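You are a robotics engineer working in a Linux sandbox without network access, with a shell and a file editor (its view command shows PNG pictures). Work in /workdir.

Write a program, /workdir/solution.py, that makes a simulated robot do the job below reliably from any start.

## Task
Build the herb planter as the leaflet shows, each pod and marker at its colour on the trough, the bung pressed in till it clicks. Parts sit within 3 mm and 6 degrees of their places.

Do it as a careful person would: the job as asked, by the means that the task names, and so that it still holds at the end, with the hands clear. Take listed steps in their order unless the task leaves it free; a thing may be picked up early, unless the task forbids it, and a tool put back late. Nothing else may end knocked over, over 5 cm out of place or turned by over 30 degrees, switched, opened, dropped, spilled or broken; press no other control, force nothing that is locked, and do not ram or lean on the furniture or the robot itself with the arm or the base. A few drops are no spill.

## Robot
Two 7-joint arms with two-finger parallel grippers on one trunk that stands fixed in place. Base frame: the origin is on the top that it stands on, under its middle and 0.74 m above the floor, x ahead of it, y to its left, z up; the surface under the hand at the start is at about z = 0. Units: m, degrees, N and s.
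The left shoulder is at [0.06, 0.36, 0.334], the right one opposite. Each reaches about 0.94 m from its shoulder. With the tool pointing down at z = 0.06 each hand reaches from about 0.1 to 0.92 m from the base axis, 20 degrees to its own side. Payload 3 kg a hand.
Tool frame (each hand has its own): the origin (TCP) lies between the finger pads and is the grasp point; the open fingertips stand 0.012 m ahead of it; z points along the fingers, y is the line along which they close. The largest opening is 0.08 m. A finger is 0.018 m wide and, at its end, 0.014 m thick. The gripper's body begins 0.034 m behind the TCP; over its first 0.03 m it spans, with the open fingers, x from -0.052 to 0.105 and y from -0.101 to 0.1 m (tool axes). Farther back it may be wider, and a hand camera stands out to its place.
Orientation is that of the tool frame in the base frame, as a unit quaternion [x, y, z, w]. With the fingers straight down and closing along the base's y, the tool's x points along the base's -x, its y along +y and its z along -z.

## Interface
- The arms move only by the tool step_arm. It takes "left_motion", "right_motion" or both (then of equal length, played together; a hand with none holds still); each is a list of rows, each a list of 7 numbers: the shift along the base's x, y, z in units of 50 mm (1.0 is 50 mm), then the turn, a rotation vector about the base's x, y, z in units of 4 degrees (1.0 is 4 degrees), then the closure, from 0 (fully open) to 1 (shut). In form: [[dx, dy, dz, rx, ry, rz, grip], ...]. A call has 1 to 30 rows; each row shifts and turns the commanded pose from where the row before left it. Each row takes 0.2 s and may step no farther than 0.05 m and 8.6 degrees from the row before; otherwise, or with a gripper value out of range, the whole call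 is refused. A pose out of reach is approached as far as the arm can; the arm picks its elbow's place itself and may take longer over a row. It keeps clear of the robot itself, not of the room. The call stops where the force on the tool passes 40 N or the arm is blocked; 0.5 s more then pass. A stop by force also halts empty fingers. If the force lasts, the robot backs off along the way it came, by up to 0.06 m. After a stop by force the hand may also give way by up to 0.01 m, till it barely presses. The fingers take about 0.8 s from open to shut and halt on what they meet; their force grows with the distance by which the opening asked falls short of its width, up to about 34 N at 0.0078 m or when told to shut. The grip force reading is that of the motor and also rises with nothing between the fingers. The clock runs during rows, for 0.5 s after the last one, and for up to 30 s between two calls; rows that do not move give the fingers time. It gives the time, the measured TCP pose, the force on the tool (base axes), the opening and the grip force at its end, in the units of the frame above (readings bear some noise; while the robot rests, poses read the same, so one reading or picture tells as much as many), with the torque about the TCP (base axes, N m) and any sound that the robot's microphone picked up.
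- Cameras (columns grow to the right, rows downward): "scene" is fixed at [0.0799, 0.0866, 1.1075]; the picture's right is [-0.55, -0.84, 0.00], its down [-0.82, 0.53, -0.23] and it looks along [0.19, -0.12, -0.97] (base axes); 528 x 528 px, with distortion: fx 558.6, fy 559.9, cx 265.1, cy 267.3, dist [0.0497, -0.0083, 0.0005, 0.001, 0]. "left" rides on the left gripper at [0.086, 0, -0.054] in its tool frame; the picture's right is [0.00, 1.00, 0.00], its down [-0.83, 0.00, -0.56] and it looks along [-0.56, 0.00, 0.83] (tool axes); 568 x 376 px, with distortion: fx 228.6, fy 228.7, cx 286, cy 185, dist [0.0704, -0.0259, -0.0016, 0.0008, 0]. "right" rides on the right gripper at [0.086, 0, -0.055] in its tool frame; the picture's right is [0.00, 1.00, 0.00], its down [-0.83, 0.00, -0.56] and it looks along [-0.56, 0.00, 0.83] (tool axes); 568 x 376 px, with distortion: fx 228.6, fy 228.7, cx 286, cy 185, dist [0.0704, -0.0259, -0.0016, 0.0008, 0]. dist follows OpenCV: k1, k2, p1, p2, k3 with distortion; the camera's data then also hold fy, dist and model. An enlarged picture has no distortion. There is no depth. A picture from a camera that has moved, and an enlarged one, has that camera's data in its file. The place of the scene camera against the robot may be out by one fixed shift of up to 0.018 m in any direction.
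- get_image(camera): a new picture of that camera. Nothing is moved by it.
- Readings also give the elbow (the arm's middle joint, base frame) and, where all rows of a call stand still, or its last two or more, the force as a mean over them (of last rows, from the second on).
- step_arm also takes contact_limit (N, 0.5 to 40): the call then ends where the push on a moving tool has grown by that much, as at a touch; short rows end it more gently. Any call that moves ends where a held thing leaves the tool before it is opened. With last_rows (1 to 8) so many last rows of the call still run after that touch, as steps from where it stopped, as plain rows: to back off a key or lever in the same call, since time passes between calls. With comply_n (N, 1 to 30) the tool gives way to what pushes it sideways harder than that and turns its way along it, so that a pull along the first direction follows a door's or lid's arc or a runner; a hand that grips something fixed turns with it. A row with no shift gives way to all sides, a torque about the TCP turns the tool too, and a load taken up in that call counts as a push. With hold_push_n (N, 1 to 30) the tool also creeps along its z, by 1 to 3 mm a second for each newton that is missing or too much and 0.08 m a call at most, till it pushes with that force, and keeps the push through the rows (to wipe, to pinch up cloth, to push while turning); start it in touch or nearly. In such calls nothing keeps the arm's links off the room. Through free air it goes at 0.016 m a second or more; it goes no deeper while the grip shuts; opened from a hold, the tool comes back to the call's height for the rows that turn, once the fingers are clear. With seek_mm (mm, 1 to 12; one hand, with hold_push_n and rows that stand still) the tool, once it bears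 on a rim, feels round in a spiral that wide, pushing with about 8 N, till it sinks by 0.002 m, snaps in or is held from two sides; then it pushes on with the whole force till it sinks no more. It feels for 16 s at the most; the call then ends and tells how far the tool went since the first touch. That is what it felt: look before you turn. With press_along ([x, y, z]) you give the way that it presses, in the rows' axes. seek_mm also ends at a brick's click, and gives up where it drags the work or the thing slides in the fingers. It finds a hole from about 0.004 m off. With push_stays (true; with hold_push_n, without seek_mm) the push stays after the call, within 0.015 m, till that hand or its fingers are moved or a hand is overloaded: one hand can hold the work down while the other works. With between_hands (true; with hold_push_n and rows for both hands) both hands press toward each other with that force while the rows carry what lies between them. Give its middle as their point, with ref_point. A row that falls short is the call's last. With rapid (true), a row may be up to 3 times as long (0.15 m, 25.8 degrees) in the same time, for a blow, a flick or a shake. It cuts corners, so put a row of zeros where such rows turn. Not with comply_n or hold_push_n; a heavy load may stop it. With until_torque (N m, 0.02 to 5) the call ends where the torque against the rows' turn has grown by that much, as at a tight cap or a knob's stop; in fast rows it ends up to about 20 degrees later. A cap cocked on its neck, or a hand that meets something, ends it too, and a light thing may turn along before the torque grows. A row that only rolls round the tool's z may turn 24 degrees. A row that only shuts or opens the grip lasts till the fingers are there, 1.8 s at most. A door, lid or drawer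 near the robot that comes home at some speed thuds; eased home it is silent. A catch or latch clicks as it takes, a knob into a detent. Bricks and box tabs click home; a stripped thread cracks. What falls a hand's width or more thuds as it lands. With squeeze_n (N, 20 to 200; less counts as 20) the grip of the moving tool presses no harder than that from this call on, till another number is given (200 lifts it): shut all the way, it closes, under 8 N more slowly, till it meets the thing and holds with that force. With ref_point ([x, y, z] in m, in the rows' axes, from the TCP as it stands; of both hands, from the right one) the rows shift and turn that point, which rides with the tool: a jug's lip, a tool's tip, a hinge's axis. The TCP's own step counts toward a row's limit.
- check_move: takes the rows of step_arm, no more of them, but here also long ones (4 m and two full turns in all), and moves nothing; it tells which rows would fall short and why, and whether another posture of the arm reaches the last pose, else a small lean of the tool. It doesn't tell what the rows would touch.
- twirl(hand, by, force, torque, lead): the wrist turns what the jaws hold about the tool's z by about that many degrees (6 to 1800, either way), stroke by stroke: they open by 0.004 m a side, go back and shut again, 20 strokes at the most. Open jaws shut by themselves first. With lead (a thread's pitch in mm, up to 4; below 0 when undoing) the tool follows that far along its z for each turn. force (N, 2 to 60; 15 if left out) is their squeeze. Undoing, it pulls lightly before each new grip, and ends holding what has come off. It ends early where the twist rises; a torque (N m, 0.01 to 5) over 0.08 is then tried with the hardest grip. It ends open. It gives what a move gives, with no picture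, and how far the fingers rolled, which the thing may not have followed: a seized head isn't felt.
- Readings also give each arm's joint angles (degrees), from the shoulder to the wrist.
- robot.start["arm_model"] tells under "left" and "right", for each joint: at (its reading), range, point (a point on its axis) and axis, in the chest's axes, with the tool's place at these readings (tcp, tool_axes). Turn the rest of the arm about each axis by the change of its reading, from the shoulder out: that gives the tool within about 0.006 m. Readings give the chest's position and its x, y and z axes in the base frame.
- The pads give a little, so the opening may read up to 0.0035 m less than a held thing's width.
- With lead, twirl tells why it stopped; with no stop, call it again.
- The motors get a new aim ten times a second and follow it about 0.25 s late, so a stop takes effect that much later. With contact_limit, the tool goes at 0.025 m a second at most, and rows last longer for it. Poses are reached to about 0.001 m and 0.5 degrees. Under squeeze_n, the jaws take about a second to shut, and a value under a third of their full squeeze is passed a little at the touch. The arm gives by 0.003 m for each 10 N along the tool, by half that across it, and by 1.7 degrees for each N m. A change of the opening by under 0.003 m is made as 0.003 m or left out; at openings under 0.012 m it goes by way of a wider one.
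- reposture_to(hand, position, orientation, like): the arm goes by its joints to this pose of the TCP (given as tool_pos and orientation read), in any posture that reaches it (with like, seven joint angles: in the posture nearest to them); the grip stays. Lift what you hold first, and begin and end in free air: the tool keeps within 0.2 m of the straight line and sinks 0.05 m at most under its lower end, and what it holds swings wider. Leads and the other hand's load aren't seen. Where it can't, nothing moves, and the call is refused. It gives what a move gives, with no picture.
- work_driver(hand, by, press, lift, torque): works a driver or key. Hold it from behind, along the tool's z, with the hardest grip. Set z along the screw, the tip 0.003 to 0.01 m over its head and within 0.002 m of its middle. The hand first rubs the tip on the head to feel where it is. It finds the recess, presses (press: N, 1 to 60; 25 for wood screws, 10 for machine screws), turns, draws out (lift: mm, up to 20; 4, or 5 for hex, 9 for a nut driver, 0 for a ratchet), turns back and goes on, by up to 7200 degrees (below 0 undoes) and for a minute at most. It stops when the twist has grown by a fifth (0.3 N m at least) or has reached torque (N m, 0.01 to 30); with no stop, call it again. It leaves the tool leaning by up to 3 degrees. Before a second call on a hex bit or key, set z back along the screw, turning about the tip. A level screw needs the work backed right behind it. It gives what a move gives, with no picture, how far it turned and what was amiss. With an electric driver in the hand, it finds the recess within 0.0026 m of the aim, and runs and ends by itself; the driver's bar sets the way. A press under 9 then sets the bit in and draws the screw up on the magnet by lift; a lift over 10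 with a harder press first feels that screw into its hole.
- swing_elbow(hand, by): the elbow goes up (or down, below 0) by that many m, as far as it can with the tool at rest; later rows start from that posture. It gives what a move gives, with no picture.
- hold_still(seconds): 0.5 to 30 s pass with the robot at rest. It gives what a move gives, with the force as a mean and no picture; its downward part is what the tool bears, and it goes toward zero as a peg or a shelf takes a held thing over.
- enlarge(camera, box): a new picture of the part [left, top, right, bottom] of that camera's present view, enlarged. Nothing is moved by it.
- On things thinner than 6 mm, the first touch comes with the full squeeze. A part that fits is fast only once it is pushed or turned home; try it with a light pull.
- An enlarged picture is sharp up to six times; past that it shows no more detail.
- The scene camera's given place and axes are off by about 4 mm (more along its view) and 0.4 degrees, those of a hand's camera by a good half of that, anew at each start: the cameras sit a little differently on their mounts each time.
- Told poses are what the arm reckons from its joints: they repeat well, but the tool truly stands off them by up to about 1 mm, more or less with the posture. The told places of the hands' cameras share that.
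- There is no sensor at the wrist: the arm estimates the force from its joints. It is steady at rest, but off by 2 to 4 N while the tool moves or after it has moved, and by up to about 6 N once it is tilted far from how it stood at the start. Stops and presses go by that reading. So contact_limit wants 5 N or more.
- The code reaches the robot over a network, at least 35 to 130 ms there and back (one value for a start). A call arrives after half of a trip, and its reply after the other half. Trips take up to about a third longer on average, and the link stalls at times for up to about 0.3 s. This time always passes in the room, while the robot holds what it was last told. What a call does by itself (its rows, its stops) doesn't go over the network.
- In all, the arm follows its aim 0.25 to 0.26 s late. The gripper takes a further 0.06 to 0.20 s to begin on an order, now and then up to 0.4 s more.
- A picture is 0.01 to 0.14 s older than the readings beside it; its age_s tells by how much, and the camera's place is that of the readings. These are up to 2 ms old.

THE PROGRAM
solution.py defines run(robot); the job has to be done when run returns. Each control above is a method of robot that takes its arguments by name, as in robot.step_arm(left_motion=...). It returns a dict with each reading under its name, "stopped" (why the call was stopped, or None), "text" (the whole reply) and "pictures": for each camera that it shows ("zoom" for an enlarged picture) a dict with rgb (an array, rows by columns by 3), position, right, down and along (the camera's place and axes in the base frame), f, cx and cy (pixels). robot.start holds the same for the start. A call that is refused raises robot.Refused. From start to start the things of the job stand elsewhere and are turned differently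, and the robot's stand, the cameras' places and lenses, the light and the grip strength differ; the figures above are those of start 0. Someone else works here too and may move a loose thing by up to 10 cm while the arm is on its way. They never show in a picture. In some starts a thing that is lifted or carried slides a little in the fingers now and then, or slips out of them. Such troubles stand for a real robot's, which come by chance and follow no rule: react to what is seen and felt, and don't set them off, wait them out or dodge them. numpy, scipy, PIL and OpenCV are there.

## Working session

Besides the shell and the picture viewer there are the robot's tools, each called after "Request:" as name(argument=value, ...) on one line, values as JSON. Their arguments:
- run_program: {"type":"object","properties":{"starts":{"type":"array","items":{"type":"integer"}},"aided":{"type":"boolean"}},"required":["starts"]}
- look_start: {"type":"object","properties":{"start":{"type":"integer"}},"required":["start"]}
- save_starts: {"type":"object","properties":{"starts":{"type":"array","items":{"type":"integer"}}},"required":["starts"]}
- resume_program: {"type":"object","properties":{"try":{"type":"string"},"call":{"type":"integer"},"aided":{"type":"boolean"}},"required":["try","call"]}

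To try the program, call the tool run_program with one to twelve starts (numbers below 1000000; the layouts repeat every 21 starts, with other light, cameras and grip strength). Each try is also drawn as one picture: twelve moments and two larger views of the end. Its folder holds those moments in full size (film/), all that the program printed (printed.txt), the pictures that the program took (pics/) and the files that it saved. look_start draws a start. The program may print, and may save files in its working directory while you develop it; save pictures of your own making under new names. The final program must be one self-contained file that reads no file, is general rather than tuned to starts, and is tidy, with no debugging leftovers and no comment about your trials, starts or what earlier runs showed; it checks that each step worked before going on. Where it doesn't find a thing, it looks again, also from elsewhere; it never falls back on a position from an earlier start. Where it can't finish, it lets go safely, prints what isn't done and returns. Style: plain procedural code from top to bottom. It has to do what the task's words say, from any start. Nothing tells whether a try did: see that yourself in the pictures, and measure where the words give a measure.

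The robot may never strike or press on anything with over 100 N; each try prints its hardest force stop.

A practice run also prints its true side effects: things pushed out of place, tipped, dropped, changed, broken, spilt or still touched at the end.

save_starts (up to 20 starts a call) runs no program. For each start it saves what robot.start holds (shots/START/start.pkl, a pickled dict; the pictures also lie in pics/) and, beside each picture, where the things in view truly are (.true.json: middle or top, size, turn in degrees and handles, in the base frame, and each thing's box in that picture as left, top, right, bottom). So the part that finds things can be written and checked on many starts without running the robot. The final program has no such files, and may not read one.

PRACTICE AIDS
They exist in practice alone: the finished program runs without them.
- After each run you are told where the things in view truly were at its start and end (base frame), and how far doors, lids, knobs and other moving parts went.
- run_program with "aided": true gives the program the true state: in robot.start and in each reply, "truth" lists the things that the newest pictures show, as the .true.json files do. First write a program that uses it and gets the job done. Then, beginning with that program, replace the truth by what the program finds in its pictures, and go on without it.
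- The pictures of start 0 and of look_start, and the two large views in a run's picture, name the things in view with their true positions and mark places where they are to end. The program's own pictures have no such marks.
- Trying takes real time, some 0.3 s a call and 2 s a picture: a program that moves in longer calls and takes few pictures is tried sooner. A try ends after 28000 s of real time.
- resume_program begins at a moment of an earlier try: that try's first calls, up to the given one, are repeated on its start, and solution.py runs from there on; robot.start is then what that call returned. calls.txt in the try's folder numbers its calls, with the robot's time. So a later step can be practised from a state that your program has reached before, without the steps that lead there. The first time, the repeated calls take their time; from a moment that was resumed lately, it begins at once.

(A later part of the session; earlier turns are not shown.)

```bash
cd /workdir && ls && ls src dev runs && wc -l src/*.py && cat dev/build.sh && cat dev/tail.py
```

```text
dev
pics
runs
shots
solution.py
src
start0
dev:
bounds.pkl
build.sh
c1.py
c2.py
c3.py
cases.pkl
cols.pkl
d2.py
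dims.py
e1.py
e2.py
e3.py
e4.py
e5.py
e6.py
e7.py
e8.py
ed.py
f1.py
f2.py
f3.py
f4.py
f5.py
f6.py
f7.py
fits.pkl
g1.py
g2.py
g3.py
g4.py
g5.py
g6.py
g7.py
kind.py
lib.py
m1.py
m10.py
m2.py
m3.py
m4.py
m5.py
m6.py
m7.py
m8.py
m9.py
meas.py
mont.py
mont0.png
mont1.png
mont2.png
o1.txt
o2.txt
ov.py
p1.py
p2.py
p3.py
p4.py
p5.py
p6.py
p7.py
p8.py
p9.py
pa.txt
pall.sh
pb.txt
q1.py
q2.py
q3.py
r.py
resume.py
s1.py
s2.py
show.py
sol_027.py
src_v0
src_v1
sum.sh
sv.py
t1.py
t2.py
tail.py
v.png
v1.png
v2.png
world0.pkl
world1.pkl
world11.pkl
world12.pkl
world14.pkl
world17.pkl
world3.pkl
world4.pkl
world5.pkl
world6.pkl
world8.pkl
world9.pkl
x1.py
x2.py
x3.py
xlib.py

runs:
002_start1
003_start0
004_start0
005_start0
006_start0
007_start0
008_start0
009_start0
010_start0
011_start9
012_start0
012_start1
012_start11
012_start12
012_start14
012_start17
012_start3
012_start4
012_start5
012_start6
012_start8
012_start9
013_start0
014_start0
015_start0
016_start0
017_start0
018_start0
019_start0
020_start0
021_start0
022_start0
023_start0
024_start0
025_start0
026_start0
027_start0
027_start9
028_start9
029_start11
029_start12
029_start3
029_start4
029_start6
029_start8

src:
00_head.py
10_math.py
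20_parts.py
25_scene.py
30_kin.py
32_clear.py
40_move.py
50_cam.py
55_colour.py
60_fit.py
65_find.py
70_plan.py
75_survey.py
80_handle.py
90_run.py
    6 src/00_head.py
  154 src/10_math.py
  124 src/20_parts.py
   74 src/25_scene.py
   81 src/30_kin.py
  133 src/32_clear.py
  149 src/40_move.py
   75 src/50_cam.py
   71 src/55_colour.py
  196 src/60_fit.py
  217 src/65_find.py
  245 src/70_plan.py
   85 src/75_survey.py
  307 src/80_handle.py
  101 src/90_run.py
 2018 total
#!/bin/bash
# usage: build.sh [extra files]  -> solution.py
cd /workdir
python3 - "$@" <<'P'
import glob,sys
s='\n\n'.join(open(f).read() for f in sorted(glob.glob('src/*.py')))
for f in sys.argv[1:]: s+=open(f).read()
open('solution.py','w').write(s)
compile(s,'solution.py','exec'); print(len(s.splitlines()),'lines')
P


# ======== development logging
import pickle as _pk, time as _tm, traceback as _tb
np.set_printoptions(precision=2,suppress=True,linewidth=190)
_LOG={'views':[],'fits':[],'events':[]}
_LOUD=[False]; _KEYS=set()
def _t(): return '[%4d %3d]'%(now['readings'].get('t',0),len(_LOG['views']))
def _pv(p): return np.concatenate([p[:3,3],[tilt_of(p),heading(p[:3,0])]])
def _d(a,b): return np.concatenate([(inverse(a)@b)[:3,3],Rotation.from_matrix((inverse(a)@b)[:3,:3]).as_rotvec(degrees=True)])
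def _state(): return {k:_pk.loads(_pk.dumps(now.get(k))) for k in ('parts','mat','trough','fixtures','camera fix','colour cast')}
def _wrap(name,before=None,after=None):
    f=globals()[name]
    def g(*a,**k):
        c=before(*a,**k) if before else None
        r=f(*a,**k)
        if after: after(r,c,*a,**k)
        return r
    globals()[name]=g
def _photo(v,c,*a):
    v['id']=len(_LOG['views']); _LOG['views'].append({k:x for k,x in v.items() if k not in('rgb','smooth')})
_wrap('photograph',after=_photo)
def _note(r,c,reply):
    s={k:v for k,v in reply.items() if k not in _KEYS and not k.startswith('stopped in')} if _KEYS and 'left_tool_pos' in reply else None
    if not _KEYS: _KEYS.update(reply); _KEYS.update(['stopped','text','pictures','truth','stops so far']+[h+x for h in HANDS for x in ('_mean force'," joints allow a turn about the tool's z of")])
    if reply.get('stopped') or s: print(_t(),'     stopped:',str(reply.get('stopped')).replace('the force on the tool changed by as much as was asked','touch').split('; the commanded')[0][:160],s or '')
    if 'text' in reply: _LOG['events'].append((len(_LOG['views']),reply['text'],reply.get('truth')))
_wrap('note',after=_note)
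def _ev(tag,part,views,**k): _LOG['fits'].append(dict(tag=tag,kind=part['kind'],pose=part['pose'],idx=[p is part for p in now['parts']].index(True),views=[v['id'] for v in views],state=_state(),**k))
def _survey(r,c):
    print(_t(),'survey',r,_pv(now['trough']),{h:_d(np.eye(4),now['camera fix'][h]) for h in HANDS})
    print('   ',' | '.join('%s %s'%(p['kind'],'LOST' if p['pose'] is None else '%.2f'%p['score']+(' t%d'%tilt_of(p['pose']) if tilt_of(p['pose'])>2 else '')) for p in now['parts'])); _LOG['world']=_state()
_wrap('survey',after=_survey)
_wrap('plan_step',before=lambda s,p:_tm.process_time(),after=lambda r,c,s,p:print(_t(),'== %s: %s cost %.0f lean %.0f yaw %.0f at %s %s (%.0fs)'%(r['part']['kind'],r['hand'],r['cost'],angle(r['tool'][:3,2],-UP),heading(r['tool'][:3,0]),_pv(r['part']['pose']).round(),'' if r['goal']['step'] else 'STAGE',_tm.process_time()-c) if r else '== NO PLAN'))
_wrap('search',before=lambda p:print(_t(),'search',p['kind'],p['last seen']),after=lambda r,c,p:print(_t(),'  found',r and (_pv(p['pose']),'%.2f'%p['score'])))
def _stood(r,c,views,part,score,pose):
    if _LOUD[0]: print(_t(),'   refit %.2f (was %.2f)'%(r[0],part['score']),(r[1]-part['pose'])[:3,3],'tilt %.1f free %.2f/%.1f'%(tilt_of(r[1]),score,tilt_of(pose))); _ev('refit',dict.__call__(part) if 0 else part,views,result=r)
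_wrap('grounded',after=_stood)
_r0=refit
def refit(*a):
    _LOUD[0]=True
    try: return _r0(*a)
    finally: _LOUD[0]=False
_wrap('take',after=lambda r,c,plan:print(_t(),'   held %.1f'%plan['part']['width'],_d(inverse(plan['hold']['tool']),plan['part']['in hand'])))
def _lih(r,c,h,views):
    p=now['held'][h]; k=p['kind']; b=np.array([[0,0,0.],[0,0,corners_of(k)[-1,2]]]); d=carry(p['in hand'],b)-carry(c,b)
    print(_t(),'   in hand %.2f bottom %s top %s turn %s'%(r,d[0],d[1],turn_between(c,p['in hand']))); _ev('hand',p,views,prior=c,hand=h)
_wrap('look_in_hand',before=lambda h,v:now['held'][h]['in hand'],after=_lih)
_wrap('track_trough',before=lambda v,p:now['trough'],after=lambda r,c,v,p:(print(_t(),'   trough %.2f'%_S[0],_d(c,now['trough'])[[0,1,2,5]]),_ev('trough',p,v,result=(0,now['trough']),prior=c)))
def _sink(r,c,h,b):
    p=now['held'][h]; print(_t(),'   sink left %.1f'%r,'F',reading(h,'contact_force'),'off',tool_of(h)[:2,3]-b[:2],'at',carry(inverse(now['trough']),(tool_of(h)@p['in hand'])[:3,3]) if p else '','open %.1f'%opening_of(h))
_wrap('sink',before=lambda h,b:tool_of(h),after=_sink)
def _play(r,c,h,rows,**o):
    if 'hold_push_n' in o: print(_t(),'   push moved',(tool_of(h)-c)[:3,3],'F',reading(h,'contact_force'))
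_wrap('play',before=lambda h,*a,**o:tool_of(h),after=_play)
_S=[0]
_wrap('fit',after=lambda r,c,*a,**k:_S.__setitem__(0,r[1]))
_wrap('seated_pose',after=lambda r,c,v,p:(print(_t(),'   confirm %.2f'%r[0],_d(p['pose'],r[1]),'' if sits_at(p['seat'],r[1]) else 'OFF'),_ev('confirm',p,v,result=r)))
_wrap('set_down',before=lambda h:print(_t(),'set down'))
_wrap('regain_trough',before=lambda:print(_t(),'regain'),after=lambda r,c:print(_t(),'  trough now',_pv(now['trough'])))
_run=run
def run(robot):
    try: _run(robot)
    except Exception: _tb.print_exc(); print(_tb.format_exc())
    finally:
        _LOG['end']=_state(); _pk.dump(_LOG,open('log.pkl','wb')); print('cpu %.0f'%_tm.process_time())

_wrap('glide',after=lambda r,c,h,t:print(_t(),'   glide',t[-1][:3,3]))
_wrap('reposture',after=lambda r,c,h,q:(not r or np.abs(q-joints_of(h)).max()>20) and print(_t(),'   reposture',r,q.round(),joints_of(h).round()))
def _save(step):
    s={k:v for k,v in now.items() if k not in('robot','lens')}; s['readings']={k:v for k,v in now['readings'].items() if k not in('pictures','truth','text')}
    s['lens']={h:dict(now['lens'][h],rgb=now['lens'][h]['rgb'].shape) for h in HANDS}
    _LOG.setdefault('saves',[]).append((step,_pk.dumps(s),dict(SEAT_HEIGHTS)))
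_wrap('do_step',before=_save)
```

```bash
cd /workdir && cat src/00_head.py src/10_math.py src/20_parts.py src/25_scene.py
```

```text
"""Builds the herb planter with two arms. Lengths are in mm and angles in degrees throughout."""
from functools import lru_cache

import cv2
import numpy as np
from scipy.spatial.transform import Rotation
# ---------------------------------------------------------------- small geometry

UP = np.array([0.0, 0.0, 1.0])
DOWN = np.diag([-1.0, 1.0, -1.0])


def unit(v):
    v = np.asarray(v, float)
    return v / np.maximum(np.linalg.norm(v, axis=-1, keepdims=True), 1e-12)


def rot(axis, degrees):
    """Rotation matrices about the axis 0, 1 or 2."""
    a = np.radians(np.asarray(degrees, float))
    m = np.zeros(a.shape + (3, 3))
    i, j = (axis + 1) % 3, (axis + 2) % 3
    m[..., axis, axis] = 1
    m[..., i, i] = m[..., j, j] = np.cos(a)
    m[..., j, i] = np.sin(a)
    m[..., i, j] = -np.sin(a)
    return m


def turn(vector):
    return Rotation.from_rotvec(vector, degrees=True).as_matrix()


def turn_between(start, end):
    return Rotation.from_matrix(end[:3, :3] @ start[:3, :3].T).as_rotvec(degrees=True)


def frame(place=(0, 0, 0), axes=np.eye(3)):
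    """4 x 4 poses from places and axes."""
    place, axes = np.asarray(place, float), np.asarray(axes, float)
    pose = np.zeros(np.broadcast_shapes(place.shape[:-1], axes.shape[:-2]) + (4, 4))
    pose[..., :3, :3], pose[..., :3, 3], pose[..., 3, 3] = axes, place, 1
    return pose


def inverse(pose):
    back = np.swapaxes(pose[..., :3, :3], -1, -2)
    return frame(-(back @ pose[..., :3, 3:])[..., 0], back)


def trued(pose):
    """The same pose without the rounding errors that pile up in its axes."""
    return frame(pose[:3, 3], Rotation.from_matrix(pose[:3, :3]).as_matrix())


def carry(pose, points):
    """Points given in a frame, expressed outside it."""
    points = np.asarray(points, float)
    if pose.ndim == 2:
        return points @ pose[:3, :3].T + pose[:3, 3]
    return points @ np.swapaxes(pose[..., :3, :3], -1, -2) + pose[..., None, :3, 3]


def shifted(pose, by):
    pose = pose.copy()
    pose[..., :3, 3] += by
    return pose


def tip_onto(start, end):
    """The least rotation that takes one direction to another."""
    start, end = unit(start), unit(end)
    axis = np.cross(start, end)
    if np.linalg.norm(axis) < 1e-9:
        axis = np.cross(start, [0.8, 0.6, 0.01])
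    return turn(unit(axis) * angle(start, end))


def angle(a, b):
    return np.degrees(np.arccos(np.clip((unit(a) * unit(b)).sum(-1), -1, 1)))


def heading(direction):
    return np.degrees(np.arctan2(direction[1], direction[0]))


def wrapped(degrees):
    return (degrees + 180) % 360 - 180


def box(low, high):
    low, high = np.array(low, float), np.array(high, float)
    return 'box', frame((low + high) / 2), (high - low) / 2


def drum(radius, bottom, top, x=0, y=0, top_radius=None):
    return 'drum', frame([x, y, (bottom + top) / 2]), np.array([radius, top_radius or radius, (top - bottom) / 2])


def placed(pose, solids):
    return [(shape, pose @ at, size) for shape, at, size in solids]


def distance(solids, points, cap=1000.0):
    """Signed distance from points to the nearest of some boxes and drums, up to a cap."""
    flat = points.reshape(-1, 3).astype(np.float32)
    best = np.full(len(flat), cap, np.float32)
    columns = np.ascontiguousarray(flat.T)
    low, high = columns.min(1), columns.max(1)
    for shape, at, size in solids:
        reach = np.abs(at[:3, :3]) @ (size if shape == 'box' else [size[:2].max(), size[:2].max(), size[2]]) + cap
        if (at[:3, 3] - reach > high).any() or (at[:3, 3] + reach < low).any():
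            continue
        near = np.abs(columns[0] - np.float32(at[0, 3])) < reach[0]
        near &= np.abs(columns[1] - np.float32(at[1, 3])) < reach[1]
        near &= np.abs(columns[2] - np.float32(at[2, 3])) < reach[2]
        index = np.flatnonzero(near)
        x, y, z = at[:3, :3].T @ (columns[:, index] - at[:3, 3:])
        if shape == 'drum':
            over = np.array([np.hypot(x, y) - np.interp(z, [-size[2], size[2]], size[:2]), np.abs(z) - size[2]])
        else:
            over = np.abs([x, y, z]) - size[:, None]
        gap = np.sqrt((np.maximum(over, 0) ** 2).sum(0)) + np.minimum(over.max(0), 0)
        best[index] = np.minimum(best[index], gap)
    return best.reshape(points.shape[:-1])


def ray_entry(solid, eye, directions):
    """How far rays go before they enter a solid; infinite where they miss it."""
    shape, at, size = solid
    start, way = (eye - at[:3, 3]) @ at[:3, :3], directions @ at[:3, :3] + 1e-12
    one, two = (-size - start) / way, (size - start) / way
    near, far = np.minimum(one, two), np.maximum(one, two)
    if shape == 'box':
        depth = near.max(1)
        return np.where((depth <= far.min(1)) & (depth > 0), depth, np.inf)
    slope = (size[1] - size[0]) / (2 * size[2])
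    radius, growth = size[:2].mean() + slope * start[2], slope * way[:, 2]
    a, b = (way[:, :2] ** 2).sum(1) - growth ** 2, way[:, :2] @ start[:2] - radius * growth
    c = start[:2] @ start[:2] - radius ** 2
    near, far, square = near[:, 2], far[:, 2], b * b - a * c
    side = (-b - np.sqrt(np.abs(square))) / (a + 1e-15)
    depth = np.where(a * near ** 2 + 2 * b * near + c <= 0, near,
                     np.where((square > 0) & (side >= near) & (side <= far), side, np.inf))
    return np.where(depth > 0, depth, np.inf)


def hidden(solids, eye, points):
    """Which points lie behind a solid, seen from the eye."""
    ranges = np.linalg.norm(points - eye, axis=1)
    directions = (points - eye) / ranges[:, None]
    covered = np.zeros(len(points), bool)
    if len(solids) and len(points):
        centres = np.array([at[:3, 3] for _, at, _ in solids]) - eye
        along = np.clip(centres @ directions.T, 0, ranges)
        misses = (centres ** 2).sum(1)[:, None] - along * (2 * centres @ directions.T - along)
        for solid, miss in zip(solids, misses.min(1)):
            if miss < solid[2] @ solid[2]:
                covered |= ray_entry(solid, eye, directions) < ranges - 1
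    return covered
# ---------------------------------------------------------------- the kit

HERBS = ('green', 'purple', 'yellow')
TOP = 72.0
MAT_TOP = 10.0
PITCH = 66.0


def slab(length, width, bottom, top, x=0, y=0):
    return box([x - length / 2, y - width / 2, bottom], [x + length / 2, y + width / 2, top])


def hole(radius, height, x=0, y=0):
    return 'mark', drum(radius, height - 0.02, height + 0.02, x, y)


# Each kind of part as coloured pieces, standing upright on its own origin. A mark is drawn on a face.
PIECES = {
    'trough': [('trough', slab(330, 105, TOP - 0.1, TOP)), ('mark', slab(200.7, 58.7, TOP, TOP + 0.02, 0, 8)),
               hole(7.18, TOP, -148, 8), hole(7.18, TOP, 148, 8), hole(10.9, TOP, -121, -30), hole(10.07, TOP, 121, -30)]
    + [('mark', slab(12.5, 4.5, TOP, TOP + 0.02, k * PITCH, -39)) for k in (-1, 0, 1)],
    'plate': [('cream', slab(199.8, 57.6, 0, 15))] + [hole(21.4, z, k * PITCH) for k in (-1, 0, 1) for z in (0, 15)],
    'basket': [('black', drum(25.9, 47, 55)), ('black', drum(16.95, 0, 47, top_radius=21)),
               hole(19.45, 55)],
    'dome': [('cream', drum(8, 39, 51.6)), ('cream', drum(8, 51.6, 53, top_radius=6.5)), ('clear', drum(29.5, 0, 34)),
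             ('clear', drum(29.5, 34, 39, top_radius=24))],
    'bung': [('orange', drum(13.75, 8, 19.6)), ('orange', drum(13.75, 19.6, 20.6, top_radius=12.75)),
             ('orange', drum(10.6, 1.5, 8)), ('orange', drum(9.1, 0, 1.5, top_radius=10.6))],
    'tube': [('teal', drum(7.2, 0, 84)), ('glass', drum(9.8, 0.3, 83.7))],
    'float': [('red', drum(6.25, 78, 100)), ('red', drum(2.5, 22, 78)), ('white', drum(6.5, 0, 22))],
    'post': [('wood', drum(7, 2, 158)), ('wood', drum(5.5, 0, 2, top_radius=7)), ('wood', drum(4, 158, 168.5)),
             ('wood', drum(4, 168.5, 170, top_radius=2.7))],
    'bar': [('white', slab(330, 32, 0, 13)), ('mark', slab(240, 8, 13.4, 13.42))]
    + [hole(4.57, z, x) for x in (-148, 148) for z in (0, 13)],
    'leaflet': [('cream', slab(420, 0.2, 5, 315))],
}
for herb in HERBS:
    PIECES[herb + ' pod'] = [(herb, drum(17.4, 54, 62)), (herb, drum(17.4, 62, 63, top_radius=16.3)),
                             ('brown', drum(17.38, 43, 54)), ('brown', drum(13.6, 1, 43, top_radius=17.38)),
                             ('brown', drum(12.5, 0, 1, top_radius=13.6))]
    PIECES[herb + ' marker'] = [(herb, slab(33.8, 3.5, 16.25, 45.8)), (herb, slab(12, 3.5, 0.2, 16.25))]


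def solids_of(kind):
    return [solid for colour, solid in PIECES[kind] if colour != 'mark']


@lru_cache(None)
def corners_of(kind):
    """The corners of the box that just holds a part."""
    halves = [(at[:3, 3], size if shape == 'box' else np.array([size[:2].max(), size[:2].max(), size[2]]))
              for shape, at, size in solids_of(kind)]
    ends = np.min([middle - half for middle, half in halves], 0), np.max([middle + half for middle, half in halves], 0)
    return np.array([[ends[i][0], ends[j][1], ends[k][2]] for i in (0, 1) for j in (0, 1) for k in (0, 1)])


def middle_of(kind):
    return corners_of(kind).mean(0)


def span_of(kind):
    return np.ptp(corners_of(kind), axis=0).max()


# The mat, the stands of the lamp bar, the holders and what stands in them, in the frame of the trough as it is found.
GROUND = [box([-400, -141, -5], [385, 158, MAT_TOP])] + [slab(14, 24, 10, 48, u, 117.3) for u in (-125, 125)]
HOLDERS = ([drum(13, 10, 28, -290, 72), drum(13, 10, 28, -355, 72), drum(12, 10, 28, -355, -28), drum(15, 10, 28, -355, -93)]
           + [slab(42, 14, 10, 27, -290, v) for v in (2, -53, -108)] + [drum(22, 10, 19, -225, v) for v in (-92.5, -17.5, 57.5)])
HOLDER_PLACES = {'post': [(-290, 72, 10), (-355, 72, 10)], 'float': [(-355, -28, 10)], 'tube': [(-355, -93, 10)],
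                 'marker': [(-290, v, 11) for v in (2, -53, -108)], 'bar': [(0, 117.3, 49)]}
TROUGH_WALLS = [box([-165, -52.5, 0], [165, -21.4, TOP]), box([-165, 37.4, 0], [165, 52.5, TOP]), slab(330, 105, 0, 18),
                box([-165, -52.5, 0], [-100.4, 52.5, TOP]), box([100.4, -52.5, 0], [165, 52.5, TOP])]

# Where each kind belongs on the trough (the height of its bottom) and the height of the rim that it has to pass.
SEAT_HEIGHTS = {'plate': (66, TOP), 'basket': (35, 81), 'pod': (39, 90), 'dome': (81, 102), 'marker': (56, TOP),
                'bung': (64, TOP), 'tube': (18, TOP), 'float': (18, 102), 'post': (18, TOP), 'bar': (176, 188)}

# The tilts at which each kind can come to rest.
RESTS = {'trough': [0], 'plate': [0, 90], 'basket': [0, 80, 180], 'dome': [0, 90, 139], 'bung': [0, 68, 90, 180], 'pod': [0, 86, 180],
         'tube': [0, 90], 'float': [0, 90], 'post': [0, 90], 'bar': [0, 90, 180], 'marker': [0, 90]}


def family(kind):
    return kind.split()[-1]


def depth_of(kind):
    """How far a part goes down from the rim to its seat."""
    bottom, rim = SEAT_HEIGHTS[family(kind)]
    return rim - bottom


def is_round(kind):
    return solids_of(kind)[0][0] == 'drum'


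@lru_cache(None)
def surface_of(kind, spacing=5.0):
    """Points all over a part's surface."""
    clouds = []
    for shape, at, size in solids_of(kind):
        steps = [np.linspace(-1, 1, int(2 * half / spacing) + 2) for half in size]
        if shape == 'box':
            cloud = np.stack(np.meshgrid(*steps), -1).reshape(-1, 3)
            cloud = cloud[np.abs(cloud).max(1) == 1] * size
        else:
            around = np.linspace(0, 2 * np.pi, 4 * int(1.5 * size[0] / spacing + 2), endpoint=False)
            rings = [(np.interp(z, [-1, 1], size[:2]), z * size[2]) for z in steps[2]]
            rings += [(share * size[k], z * size[2]) for k, z in enumerate((-1, 1)) for share in (0.3, 0.65)]
            cloud = np.array([(r * np.cos(a), r * np.sin(a), z) for r, z in rings for a in around])
        clouds.append(carry(at, cloud))
    return np.vstack(clouds)


def tilt_of(pose):
    return angle(pose[..., :3, 2], UP)


def resting(kind, tilt, yaw, spot):
    """A part's pose with its middle over a spot and its lowest point at the spot's height."""
    axes = rot(2, yaw) @ rot(0, tilt)
    place = np.array(spot, float) - axes @ middle_of(kind)
    place[2] = spot[2] - (surface_of(kind) @ axes[2]).min()
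    return frame(place, axes)
# ---------------------------------------------------------------- what stands where

# What is known at the moment: the robot's last readings, the hands' state and the things' poses.
now = {}

# The robot's own fixed parts, the table, and the space below, beyond and above that travelling arms stay out of.
BODY = ([box([-160, -35, 90], [82, 35, 150]), drum(52, 0, 100), box([-400, -35, 100], [30, 35, 450]),
         box([-400, -50, 450], [-40, 50, 1100])]
        + [solid for y in (-360, 360) for solid in (drum(78, 0, 145, 60, y), box([-100, y - 92, 0], [76, y + 92, 14]))])
TABLE = box([-400, -1200, -100], [1000, 1200, 0])
FENCE = [box([100, -700, 0], [700, 500, 76]), box([790, -1200, 0], [1300, 1200, 1500]), box([-400, -1200, 920], [1300, 1200, 1500])]

# Room left for the kit and the leaflet until they have been seen.
UNSEEN = [box([140, -600, 0], [520, 400, 110]), box([320, 80, 0], [460, 400, 185]), box([520, -450, 0], [800, 300, 200]),
          box([570, -450, 0], [800, 300, 320])]


class Setback(Exception):
    """Something did not go as planned, and the step has to be tried afresh."""


def things_around(part=None):
    """The trough and the parts whose places are known, but for one, as solids."""
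    solids = [] if now['trough'] is None else placed(now['trough'], TROUGH_WALLS)
    for other in now['parts']:
        if other is not part and other['pose'] is not None:
            solids += placed(other['pose'], solids_of(other['kind']))
    return solids


def solids_around(part=None):
    return [TABLE] + BODY + now['fixtures'] + things_around(part)


def support_gap(part, pose):
    """How far a part in this pose floats over what could bear it; negative where it sinks in."""
    if part['bound for'] and sits_at(part['bound for'], pose):
        return 0
    bearers = [TABLE] + placed(now['mat'], GROUND) + things_around(part)
    return distance(bearers, carry(pose, surface_of(part['kind'])), 30).min()


def settled(part):
    """The pose in which a part that has been let go comes to rest."""
    kind, pose = part['kind'], part['pose']
    tilt = min(RESTS[family(kind)], key=lambda rest: abs(rest - tilt_of(pose)))
    axes = tip_onto(pose[:3, 2], rot(2, heading(pose[:3, 2])) @ rot(1, tilt) @ UP) @ pose[:3, :3]
    rest = frame(carry(pose, middle_of(kind)) - axes @ middle_of(kind), axes)
    return shifted(rest, -UP * support_gap(part, rest))


def seat_pose(step):
    return now['trough'] @ frame([*step['place'], SEAT_HEIGHTS[family(step['kind'])][0]])


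def sits_at(step, pose):
    """Whether a part in this pose has both of its ends at a step's seat, as nearly as the cameras can tell."""
    kind, on_seat = step['kind'], inverse(seat_pose(step)) @ pose
    ends = np.outer([0, 1], [0, 0, corners_of(kind)[-1, 2]]) if is_round(kind) else corners_of(kind)
    misses = [np.linalg.norm(carry(on_seat, ends @ rot(2, half_turn)) - ends, axis=1) for half_turn in (0, 180)]
    return tilt_of(on_seat) < 5 and any(miss.mean() < 3.5 and miss.max() < 6 for miss in misses)


def load_balls(kind, in_hand):
    points = carry(in_hand, surface_of(kind, 11.0))
    return np.hstack([points, np.full((len(points), 1), 2.0)])


def set_trough(pose):
    """Notes the trough's pose; the parts that sit on it go along."""
    for part in now['parts']:
        if part['seat'] is not None:
            part['pose'] = pose @ inverse(now['trough']) @ part['pose']
    now['trough'] = pose
```

```bash
cd /workdir && cat src/30_kin.py src/32_clear.py src/40_move.py src/50_cam.py
```

```text
# ---------------------------------------------------------------- the arms' kinematics

HANDS = ('left', 'right')
OTHER = {'left': 'right', 'right': 'left'}
SHOULDER = {'left': np.array([60.0, 360.0, 334.0]), 'right': np.array([60.0, -360.0, 334.0])}
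SIGNS = {'left': np.array([-1, 1, -1, 1, -1, 1, -1]), 'right': np.ones(7)}
JOINT_LOW = np.array([-164.0, -99, -164, 6, -164, -33, -209])
JOINT_HIGH = np.array([164.0, 99, 164, 174, 164, 179, 119])
REST = np.array([30.0, -25, -80, 110, 0, 105, -30])
FOLDED = np.array([0.0, -30, 0, 115, 0, 95, -30])
UPPER_ARM = np.array([82.5, 0, 316])
FOREARM = np.array([-82.5, 0, 384])
WRIST_TO_TCP = np.array([-88, 0, 207.1])


def link_frames(hand, joints):
    """Poses of the shoulder, upper arm, elbow, forearm, wrist and tool."""
    q = np.moveaxis(np.asarray(joints, float) * SIGNS[hand], -1, 0)
    shoulder = frame(SHOULDER[hand], rot(2, q[0]))
    upper = shoulder @ frame(axes=rot(1, q[1]) @ rot(2, q[2]))
    elbow = upper @ frame(UPPER_ARM, rot(1, q[3]))
    fore = elbow @ frame(FOREARM, rot(2, q[4]))
    wrist = fore @ frame(axes=rot(1, q[5]))
    return [shoulder, upper, elbow, fore, wrist, wrist @ frame(WRIST_TO_TCP, rot(2, q[6]))]


def tool_at(hand, joints):
    return link_frames(hand, joints)[-1]


def joint_room(joints):
    return np.minimum(joints - JOINT_LOW, JOINT_HIGH - joints).min(-1)


def postures(hand, pose, last=np.arange(-201.0, 112, 4)):
    """All postures within the joints' ranges that give a tool pose, for these angles of the last joint."""
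    q7 = np.asarray(last, float) * SIGNS[hand][6]
    axes = pose[:3, :3] @ rot(2, -q7)
    back = SHOULDER[hand] - (pose[:3, 3] - axes @ WRIST_TO_TCP)
    a, b = np.linalg.norm(UPPER_ARM), np.linalg.norm(FOREARM)
    bend = ((back ** 2).sum(1) - a * a - b * b) / (2 * a * b)
    q4 = np.degrees(np.arccos(np.clip(bend, -1, 1))) + angle(UPPER_ARM, FOREARM)
    in_elbow = -rot(1, -q4) @ UPPER_ARM - FOREARM
    in_wrist = np.einsum('nji,nj->ni', axes, back)
    sine = -in_wrist[:, 1] / in_elbow[:, 0]
    valid = (np.abs(bend) < 1) & (np.abs(sine) < 1)
    found = []
    first = np.degrees(np.arcsin(np.clip(sine, -1, 1)))
    for q5 in (first, wrapped(180 - first)):
        q6 = np.degrees(np.arctan2(np.cos(np.radians(q5)) * in_elbow[:, 0], in_elbow[:, 2])
                        - np.arctan2(in_wrist[:, 0], in_wrist[:, 2]))
        m = axes @ rot(1, -q6) @ rot(2, -q5) @ rot(1, -q4)
        for side in (1, -1):
            q1 = np.degrees(np.arctan2(side * m[:, 1, 2], side * m[:, 0, 2]))
            q2 = side * np.degrees(np.arccos(np.clip(m[:, 2, 2], -1, 1)))
            q3 = np.degrees(np.arctan2(side * m[:, 2, 1], -side * m[:, 2, 0]))
            found.append(np.stack([q1, q2, q3, q4, q5, wrapped(q6), q7], 1)[valid] * SIGNS[hand])
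    found = np.concatenate(found)
    return found[joint_room(found) > 0]


def follow(hand, joints, poses):
    """The postures that small joint steps lead to along some tool poses, or None where they can't."""
    q, track = np.array(joints, float), []
    for pose in poses:
        for _ in range(12):
            tools = tool_at(hand, q + np.vstack([np.zeros(7), np.eye(7) * 0.01]))
            miss = np.concatenate([pose[:3, 3] - tools[0, :3, 3], 4 * turn_between(tools[0], pose)])
            if np.linalg.norm(miss) < 0.3:
                break
            spin = tools[1:, :3, :3] @ tools[0, :3, :3].T
            rates = 100 * np.hstack([tools[1:, :3, 3] - tools[0, :3, 3], 4 * np.degrees(spin[:, [2, 0, 1], [1, 2, 0]])])
            free = np.clip(np.minimum(q - JOINT_LOW, JOINT_HIGH - q) / 10, 0.05, 1)[:, None] * rates
            step = free @ np.linalg.solve(rates.T @ free + 0.01 * np.eye(6), miss)
            q = q + step * min(1, 12 / np.abs(step).max())
        else:
            return None
        if joint_room(q) < 1.5:
            return None
        track.append(q)
    return np.array(track)
# ---------------------------------------------------------------- keeping clear

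# Balls (x, y, z, radius) that fill the links, in the frames of link_frames.
LINK_BALLS = [
    [(0, 0, -190, 62), (0, 0, -130, 62), (0, -35, -65, 62), (0, -65, 0, 64), (0, 0, 0, 64), (0, 65, 0, 64)],
    [(0, 35, 65, 62), (0, 0, 125, 62), (0, 0, 185, 62), (20, 0, 240, 62), (55, 35, 285, 58), (82, 55, 316, 60)],
    [(0, -55, 0, 60), (-40, -35, 40, 58), (-82, 0, 100, 60), (-82, 0, 160, 60)],
    [(0, 45, -180, 48), (0, 80, -130, 35), (0, 88, -80, 38), (0, 82, 0, 52), (0, 30, 0, 54)],
    [(0, 0, 0, 52), (-44, 0, 0, 48), (-88, 0, -35, 48), (-88, 0, 10, 48), (-88, 0, 55, 46)],
    [(0, 0, -135, 46), (0, -65, -125, 26), (0, 60, -112, 14), (0, 88, -105, 16)],
]
BALL_LINK = np.concatenate([[link] * len(balls) for link, balls in enumerate(LINK_BALLS)])
BALL_RADII = np.concatenate(LINK_BALLS)[:, 3]
PALM_BALLS = np.array(
    [(x, y, -42, 8) for x in (-12, 0, 12) for y in np.linspace(-92, 92, 19)]
    + [(0, y, z, 21) for z in (-60, -82) for y in np.linspace(-81, 81, 11)]
    + [(x, y, -50, 6) for x in (-47, -36) for y in (-11, 0, 11)]
    + [(-41, y, z, 14) for y in (-5, 5) for z in (-62, -76)]
    + [(92, -8, -66, 20), (92, 8, -66, 20), (35, 0, -90, 9), (50, 0, -84, 9), (65, 0, -78, 9)], float)
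FINGER_BALLS = np.array(
    [(x, y, 9, 3) for x in (-4, 0, 4) for y in (3, 7, 11.5)]
    + [(x, y, z, 3) for x in (-6.5, 0, 6.5) for y in (3, 11.5) for z in (6, 0, -5)]
    + [(x, y, z, 4) for x in (-7, 0, 7) for y, z in ((15, -12), (21, -20), (22, -28))]
    + [(x, y, z, 4) for x in (-7, 7) for y, z in ((12, -13), (17, -24))], float)
HULL_BALLS = np.array([(0, y, z, 25) for z in (-57, -84) for y in np.linspace(-78, 78, 5)]
                      + [(92, 0, -66, 26), (-41, 0, -62, 18)] + [(0, y, z, 11) for y in (-22, 22) for z in (2, -22)], float)


def finger_balls(opening):
    one = FINGER_BALLS + [0, opening / 2, 0, 0]
    return np.vstack([one, one * [1, -1, 1, 1]])


def ball_gap(solids, poses, balls, cap=40):
    """For each pose, the room between the balls that ride on it and the solids."""
    gaps = distance(solids, carry(poses, balls[:, :3]), cap + balls[:, 3].max()) - balls[:, 3]
    return np.minimum(gaps.min(-1), cap)


def arm_balls(hand, joints):
    frames = link_frames(hand, joints)
    centres = [carry(at, np.array(balls, float)[:, :3]) for at, balls in zip(frames, LINK_BALLS)]
    return np.concatenate(centres, -2), frames[-1]


def pair_gap(centres, radii, others, other_radii):
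    apart = np.linalg.norm(centres[..., :, None, :] - others[..., None, :, :], axis=-1)
    return (apart - radii[:, None] - other_radii).min((-1, -2))


def self_gap(hand, joints, other_joints, load=None):
    """For each posture, the room between the arm and the rest of the robot, less what the robot insists on."""
    centres, tools = arm_balls(hand, joints)
    others, other_tool = arm_balls(OTHER[hand], other_joints)
    others = np.vstack([others, carry(other_tool, HULL_BALLS[:, :3])])
    other_radii = np.concatenate([BALL_RADII, HULL_BALLS[:, 3] + 25])
    hull = HULL_BALLS if load is None else np.vstack([HULL_BALLS, load[::max(1, len(load) // 24)]])
    ends = np.concatenate([centres[:, BALL_LINK > 2], carry(tools, hull[:, :3])], 1)
    end_radii = np.concatenate([BALL_RADII[BALL_LINK > 2], hull[:, 3]])
    middle = (BALL_LINK == 1) | (BALL_LINK == 2)
    trunk = np.arange(len(BALL_LINK)) < 8
    return np.min([(distance(BODY, ends, 140) - end_radii).min(-1) - 4, pair_gap(ends, end_radii, others, other_radii),
                   pair_gap(centres[:, middle], BALL_RADII[middle], others, other_radii) - 15,
                   pair_gap(ends, end_radii, centres[:, trunk], BALL_RADII[trunk])], 0) - 12


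def arm_gap(hand, joints, solids, other_joints, load=None):
    """For each posture, the room between the arm's links and some solids or the rest of the robot."""
    moving = BALL_LINK > 0
    gap = (distance(solids, arm_balls(hand, joints)[0][:, moving], 110) - BALL_RADII[moving]).min(-1)
    return np.minimum(gap, self_gap(hand, joints, other_joints, load))


def posture_cost(hand, joints):
    """Low for a natural posture: elbow up, wrist not flipped, joints away from their ends."""
    elbow = link_frames(hand, joints)[2][..., 2, 3]
    room = np.minimum(joints - JOINT_LOW, JOINT_HIGH - joints)
    return ((np.maximum(0, 20 - room) ** 2).sum(-1) / 40 + np.maximum(0, 640 - elbow) / 30
            + np.abs(joints[..., [0, 2, 4]]).sum(-1) / 60 + np.maximum(0, 22 - joints[..., 3] + 30) / 3)


def joint_line(start, end):
    count = int(np.abs(end - start).sum() / 2.5) + 2
    return start + np.linspace(0, 1, count)[:, None] * (end - start)


def line_is_free(hand, start, end, scene, margin):
    """Whether the arm, with its hand and load, passes from one posture to another with this margin."""
    joints = joint_line(start, end)
    tools = tool_at(hand, joints)
    if ball_gap(scene['solids'], tools, scene['balls']).min() < margin:
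        return False
    return arm_gap(hand, joints[::2], scene['solids'], scene['other'], scene['load']).min() >= margin


def joint_route(hand, start, end, scene):
    """Postures to pass through from start to end, or None."""
    ends = np.array([start, end])
    room = min(ball_gap(scene['solids'], tool_at(hand, ends), scene['balls']).min(),
               arm_gap(hand, ends, scene['solids'], scene['other'], scene['load']).min())
    margin = min(14, room - 3)
    if line_is_free(hand, start, end, scene, margin):
        return [end]
    tools = tool_at(hand, ends)
    for rise in (30, 70, 120, 180):
        height = tools[:, 2, 3].max() + rise
        tracks = [follow(hand, q, [shifted(tool, UP * (height - tool[2, 3]) * k / 4) for k in range(1, 5)])
                  for q, tool in zip(ends, tools)]
        stops = [track[-1] for track in tracks if track is not None]
        for middle in [[stop] for stop in stops] + [stops]:
            route = [start] + middle + [end]
            if all(line_is_free(hand, a, b, scene, margin) for a, b in zip(route, route[1:])):
                return route[1:]
    folded = [np.concatenate([q[:1], FOLDED[1:6], q[6:]]) for q in ends]
    for middle in ([(folded[0] + folded[1]) / 2], folded[:1], folded[1:], folded):
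        route = [start] + middle + [end]
        if all(line_is_free(hand, a, b, scene, margin) for a, b in zip(route, route[1:])):
            return route[1:]
    chance = np.random.default_rng(0)
    trees = [[[start]], [[end]]]
    for attempt in range(300):
        tree, far_tree = trees[attempt % 2], trees[1 - attempt % 2]
        aim = start + chance.random() * (end - start) + chance.normal(0, 15 + attempt / 6, 7)
        aim = np.clip(aim, JOINT_LOW + 8, JOINT_HIGH - 8)
        branch = min(tree, key=lambda path: np.abs(path[-1] - aim).sum())
        if tool_at(hand, aim)[2, 3] > 700 or not line_is_free(hand, branch[-1], aim, scene, margin):
            continue
        tree.append(branch + [aim])
        for path in sorted(far_tree, key=lambda path: np.abs(path[-1] - aim).sum())[:3]:
            if line_is_free(hand, aim, path[-1], scene, margin):
                route = tree[-1] + path[::-1]
                return (route if attempt % 2 == 0 else route[::-1])[1:]
    return None
# ---------------------------------------------------------------- moving

def note(reply):
    if 'left_tool_pos' in reply:
        now['readings'] = reply
        now['seen tool'] = {}
        now['heard'] += str(reply.get('heard', ''))
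    return reply


def reading(hand, name):
    return np.array(now['readings'][hand + '_' + name], float)


def joints_of(hand):
    return reading(hand, 'joint angles')


def opening_of(hand):
    return 1000 * float(reading(hand, 'opening'))


def tool_of(hand):
    """The tool's pose; a picture taken since the last move tells it more finely than the readings."""
    if hand in now['seen tool']:
        return now['seen tool'][hand]
    return frame(1000 * reading(hand, 'tool_pos') + now['tool offset'][hand],
                 Rotation.from_quat(reading(hand, 'orientation')).as_matrix())


def aim_of(hand):
    """The commanded pose, round which the tool scatters by some tenths of a mm and up to half a degree."""
    return shifted(now['aim'][hand], now['tool offset'][hand])


def play(hand, rows, **options):
    """Runs rows of shifts (mm) and turns (degrees) and keeps track of the commanded pose; gives the reason for a stop."""
    rows = np.array(rows, float)
    rows[:, :3] = np.diff(rows[:, :3].cumsum(0).round(1), axis=0, prepend=0)
    for batch in np.split(rows, range(30, len(rows), 30)):
        motion = [[*(row[:3] / 50).tolist(), *(row[3:] / 4).tolist(), now['closure'][hand]] for row in batch]
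        stopped = note(now['robot'].step_arm(**{hand + '_motion': motion}, **options))['stopped']
        path = [now['aim'][hand]]
        for step in np.repeat(batch / 8, 8, axis=0):
            path.append(frame(path[-1][:3, 3] + step[:3], turn(step[3:]) @ path[-1][:3, :3]))
        reached = shifted(tool_of(hand), -now['tool offset'][hand])
        nearest = min(path, key=lambda pose: np.linalg.norm((pose - reached)[:3, 3]))
        astray = np.linalg.norm((nearest - reached)[:3, 3]) > 2 or 'measured' in (stopped or '') or 'hold_push_n' in options
        now['aim'][hand] = reached if astray else nearest if stopped else path[-1]
        if stopped:
            return stopped
    return None


def rows_to(start, end, stride):
    step = np.concatenate([end[:3, 3] - start[:3, 3], turn_between(start, end)])
    count = int(np.ceil(max(1, np.linalg.norm(step[:3]) / stride, np.linalg.norm(step[3:]) / 5)))
    return [step / count] * count


def set_jaws(hand, opening, **options):
    now['closure'][hand] = float(np.clip(1 - opening / 80, 0, 1))
    return play(hand, [np.zeros(6)] * (5 if opening else 7), **options)


def scene_for(hand, opening=None, other=None):
    """What a moving arm has to reckon with."""
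    part = now['held'][hand]
    load = None if part is None else load_balls(part['kind'], part['in hand'])
    balls = [PALM_BALLS, finger_balls(opening_of(hand) if opening is None else opening)]
    return {'solids': solids_around(part) + FENCE, 'load': load, 'other': joints_of(OTHER[hand]) if other is None else other,
            'balls': np.vstack(balls + ([] if load is None else [load]))}


def glide(hand, tools):
    """Takes the tool through some poses by rows."""
    stops = [now['aim'][hand], *tools]
    play(hand, [row for start, end in zip(stops, stops[1:]) for row in rows_to(start, end, 30)] + [np.zeros(6)] * 2)


def reposture(hand, joints):
    """Asks the robot to go to a posture by its joints; tells whether it agreed to."""
    pose = tool_at(hand, joints)
    try:
        reply = note(now['robot'].reposture_to(hand=hand, position=(pose[:3, 3] / 1000).tolist(), like=joints.tolist(),
                                               orientation=Rotation.from_matrix(pose[:3, :3]).as_quat().tolist()))
    except now['robot'].Refused:
        return False
    now['aim'][hand] = shifted(tool_of(hand), -now['tool offset'][hand]) if reply['stopped'] else pose
    return True


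def swing(hand, joints, splits=5):
    """Goes to a posture in legs short enough for the tool to stay near a straight line and for the robot to agree;
    the shortest go by rows. Tells whether the arm got there."""
    start = joints_of(hand)
    tools = tool_at(hand, joint_line(start, joints))
    places = tools[:, :3, 3]
    chord = places[0] + np.linspace(0, 1, len(places))[:, None] * (places[-1] - places[0])
    straight = np.linalg.norm(places - chord, axis=1).max() < 150 and places[:, 2].min() > places[[0, -1], 2].min() - 30
    if not (straight and reposture(hand, joints)):
        if splits and np.abs(joints - start).max() > 12:
            return swing(hand, (start + joints) / 2, splits - 1) and swing(hand, joints, splits - 1)
        glide(hand, tools[::-3][::-1])
    elbows = link_frames(hand, [joints, joints_of(hand)])[2][:, :3, 3]
    return np.linalg.norm(tool_of(hand)[:3, 3] - places[-1]) < 6 and np.linalg.norm(elbows[0] - elbows[1]) < 90


def miss_cost(hand, joints):
    """High for postures that put the hand about where it has failed before."""
    marks = np.array([(0, 0, -150), (60, 0, 0)])
    places = carry(tool_at(hand, joints), marks)
    return sum(25 * (np.linalg.norm(places - carry(tool, marks), axis=-1).max(-1) < 32) for tool in now['missed'][hand])


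def travel(hand, joints):
    """Goes to a posture through free air; the other arm makes way where it has to."""
    if np.abs(joints - joints_of(hand)).max() < 1:
        return True
    scene = scene_for(hand)
    in_the_way = self_gap(hand, joint_line(joints_of(hand), joints)[::2], scene['other'], scene['load']).min() < 90
    if in_the_way and joints is not REST and np.abs(scene['other'] - REST).max() > 10:
        travel(OTHER[hand], REST)
        scene = scene_for(hand)
    route = joint_route(hand, joints_of(hand), joints, scene)
    if route is not None and all(swing(hand, stop) for stop in route):
        return True
    now['missed'][hand].append(tool_at(hand, joints))
    return False


def best_posture(hand, poses, costs=None):
    """The handiest free posture that gives one of these tool poses, or None."""
    scene = scene_for(hand, other=REST)
    poses = np.array(poses)
    costs = np.zeros(len(poses)) if costs is None else np.array(costs, float)
    free = ball_gap(scene['solids'], poses, scene['balls']) > 17
    options = [(postures(hand, pose, np.arange(-197.0, 108, 8)), cost) for pose, cost in zip(poses[free], costs[free])]
    if not options:
        return None
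    joints = np.concatenate([found for found, _ in options])
    costs = np.concatenate([np.full(len(found), cost) for found, cost in options])
    costs = costs + posture_cost(hand, joints) + miss_cost(hand, joints) + np.abs(joints - joints_of(hand)).max(-1) / 60
    joints = joints[np.argsort(costs)][:400]
    joints = joints[joint_room(joints) > 4]
    if not len(joints):
        return None
    joints = joints[arm_gap(hand, joints, scene['solids'], REST, scene['load']) > 17]
    return joints[0] if len(joints) else None
# ---------------------------------------------------------------- taking pictures

MOUNT = {hand: frame([85.65, 0, height], rot(2, 90) @ rot(0, -34.2)) for hand, height in (('left', -54.6), ('right', -53.7))}


def camera_of(view):
    return view['told'] @ now['camera fix'][view['hand']]


def project(view, points, camera=None):
    local = carry(inverse(camera_of(view) if camera is None else camera), points)
    return view['centre'] + view['f'] * local[..., :2] / np.maximum(local[..., 2:], 1e-3)


def rays(view, pixels):
    flat = (np.asarray(pixels, float) - view['centre']) / view['f']
    return unit(np.concatenate([flat, np.ones(flat.shape[:-1] + (1,))], -1) @ camera_of(view)[:3, :3].T)


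def in_picture(view, pixels, border=2):
    return ((pixels > border) & (pixels < np.array(view['rgb'].shape[1::-1]) - 1 - border)).all(-1)


def make_view(hand, picture, opening):
    axes = Rotation.from_matrix(np.array([picture['right'], picture['down'], picture['along']]).T).as_matrix()
    told = frame(1000 * np.array(picture['position']), axes)
    return {'hand': hand, 'told': told, 'tool': told @ inverse(MOUNT[hand]), 'opening': opening, 'f': picture['f'],
            'centre': np.array([picture['cx'], picture['cy']]), 'rgb': np.asarray(picture['rgb']),
            'smooth': cv2.GaussianBlur(np.float32(picture['rgb']), (0, 0), 0.7)}


def photograph(hand, window):
    """An enlarged picture of a window (left, top, right, bottom) of a hand's camera."""
    picture = now['robot'].enlarge(camera=hand, box=[float(v) for v in window])['pictures']['zoom']
    view = make_view(hand, picture, opening_of(hand))
    now['seen tool'][hand] = view['tool']
    now['tool offset'][hand] = view['tool'][:3, 3] - 1000 * reading(hand, 'tool_pos')
    return view


def close_up(hand, points, spare=8):
    """A picture that just takes in these points, with some mm to spare."""
    lens = now['lens'][hand]
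    size = np.array(lens['rgb'].shape[1::-1], float)
    local = carry(inverse(tool_of(hand) @ MOUNT[hand] @ now['camera fix'][hand]), points)
    flat = np.clip(local[:, :2] / np.maximum(local[:, 2:], 10), -1.3, 1.3)
    square = (flat ** 2).sum(1, keepdims=True)
    pixels = [lens['cx'], lens['cy']] + lens['f'] * flat * (1 + lens['dist'][0] * square + lens['dist'][1] * square ** 2)
    low, high = np.clip(pixels.min(0), 0, size), np.clip(pixels.max(0), 0, size)
    extent = high - low + 2 * spare * lens['f'] / max(np.median(local[:, 2]), 60)
    half = size / 2 * np.clip((extent / size).max(), 1 / 6, 1)
    middle = np.clip((low + high) / 2, half, size - half)
    return photograph(hand, np.concatenate([np.maximum(middle - half, 0), np.minimum(middle + half, size)]))


def wide_views(hand):
    """Two pictures that cover all that a hand's camera sees beyond its fingers."""
    height, width = now['lens'][hand]['rgb'].shape[:2]
    return [photograph(hand, [left, 0, left + width * 2 // 3, height * 2 // 3]) for left in (0, width - width * 2 // 3)]


def aim_camera(hand, target, bearing, slant, reach, leeway=25):
    """Brings a hand's camera to look at a point: toward a bearing, slanting from the vertical, from a distance."""
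    poses, costs = [], []
    for swerve in np.arange(-leeway, leeway + 1, 12.5 if leeway < 60 else 20):
        for lean, back in ((0, 0), (-10, 0), (10, 0), (0, 50), (-10, 50), (20, 50)):
            sight = rot(2, bearing + swerve) @ rot(1, -slant - lean) @ -UP
            axes = rot(2, bearing + swerve) @ rot(1, 21 - slant - lean) @ DOWN
            poses.append(frame(target - (reach + back) * sight - axes @ MOUNT[hand][:3, 3], axes))
            costs.append(3 * abs(swerve) / leeway + abs(lean) / 5 + back / 20)
    joints = best_posture(hand, poses, costs)
    if joints is None or not travel(hand, joints):
        return False
    play(hand, [np.zeros(6)])
    return True
```

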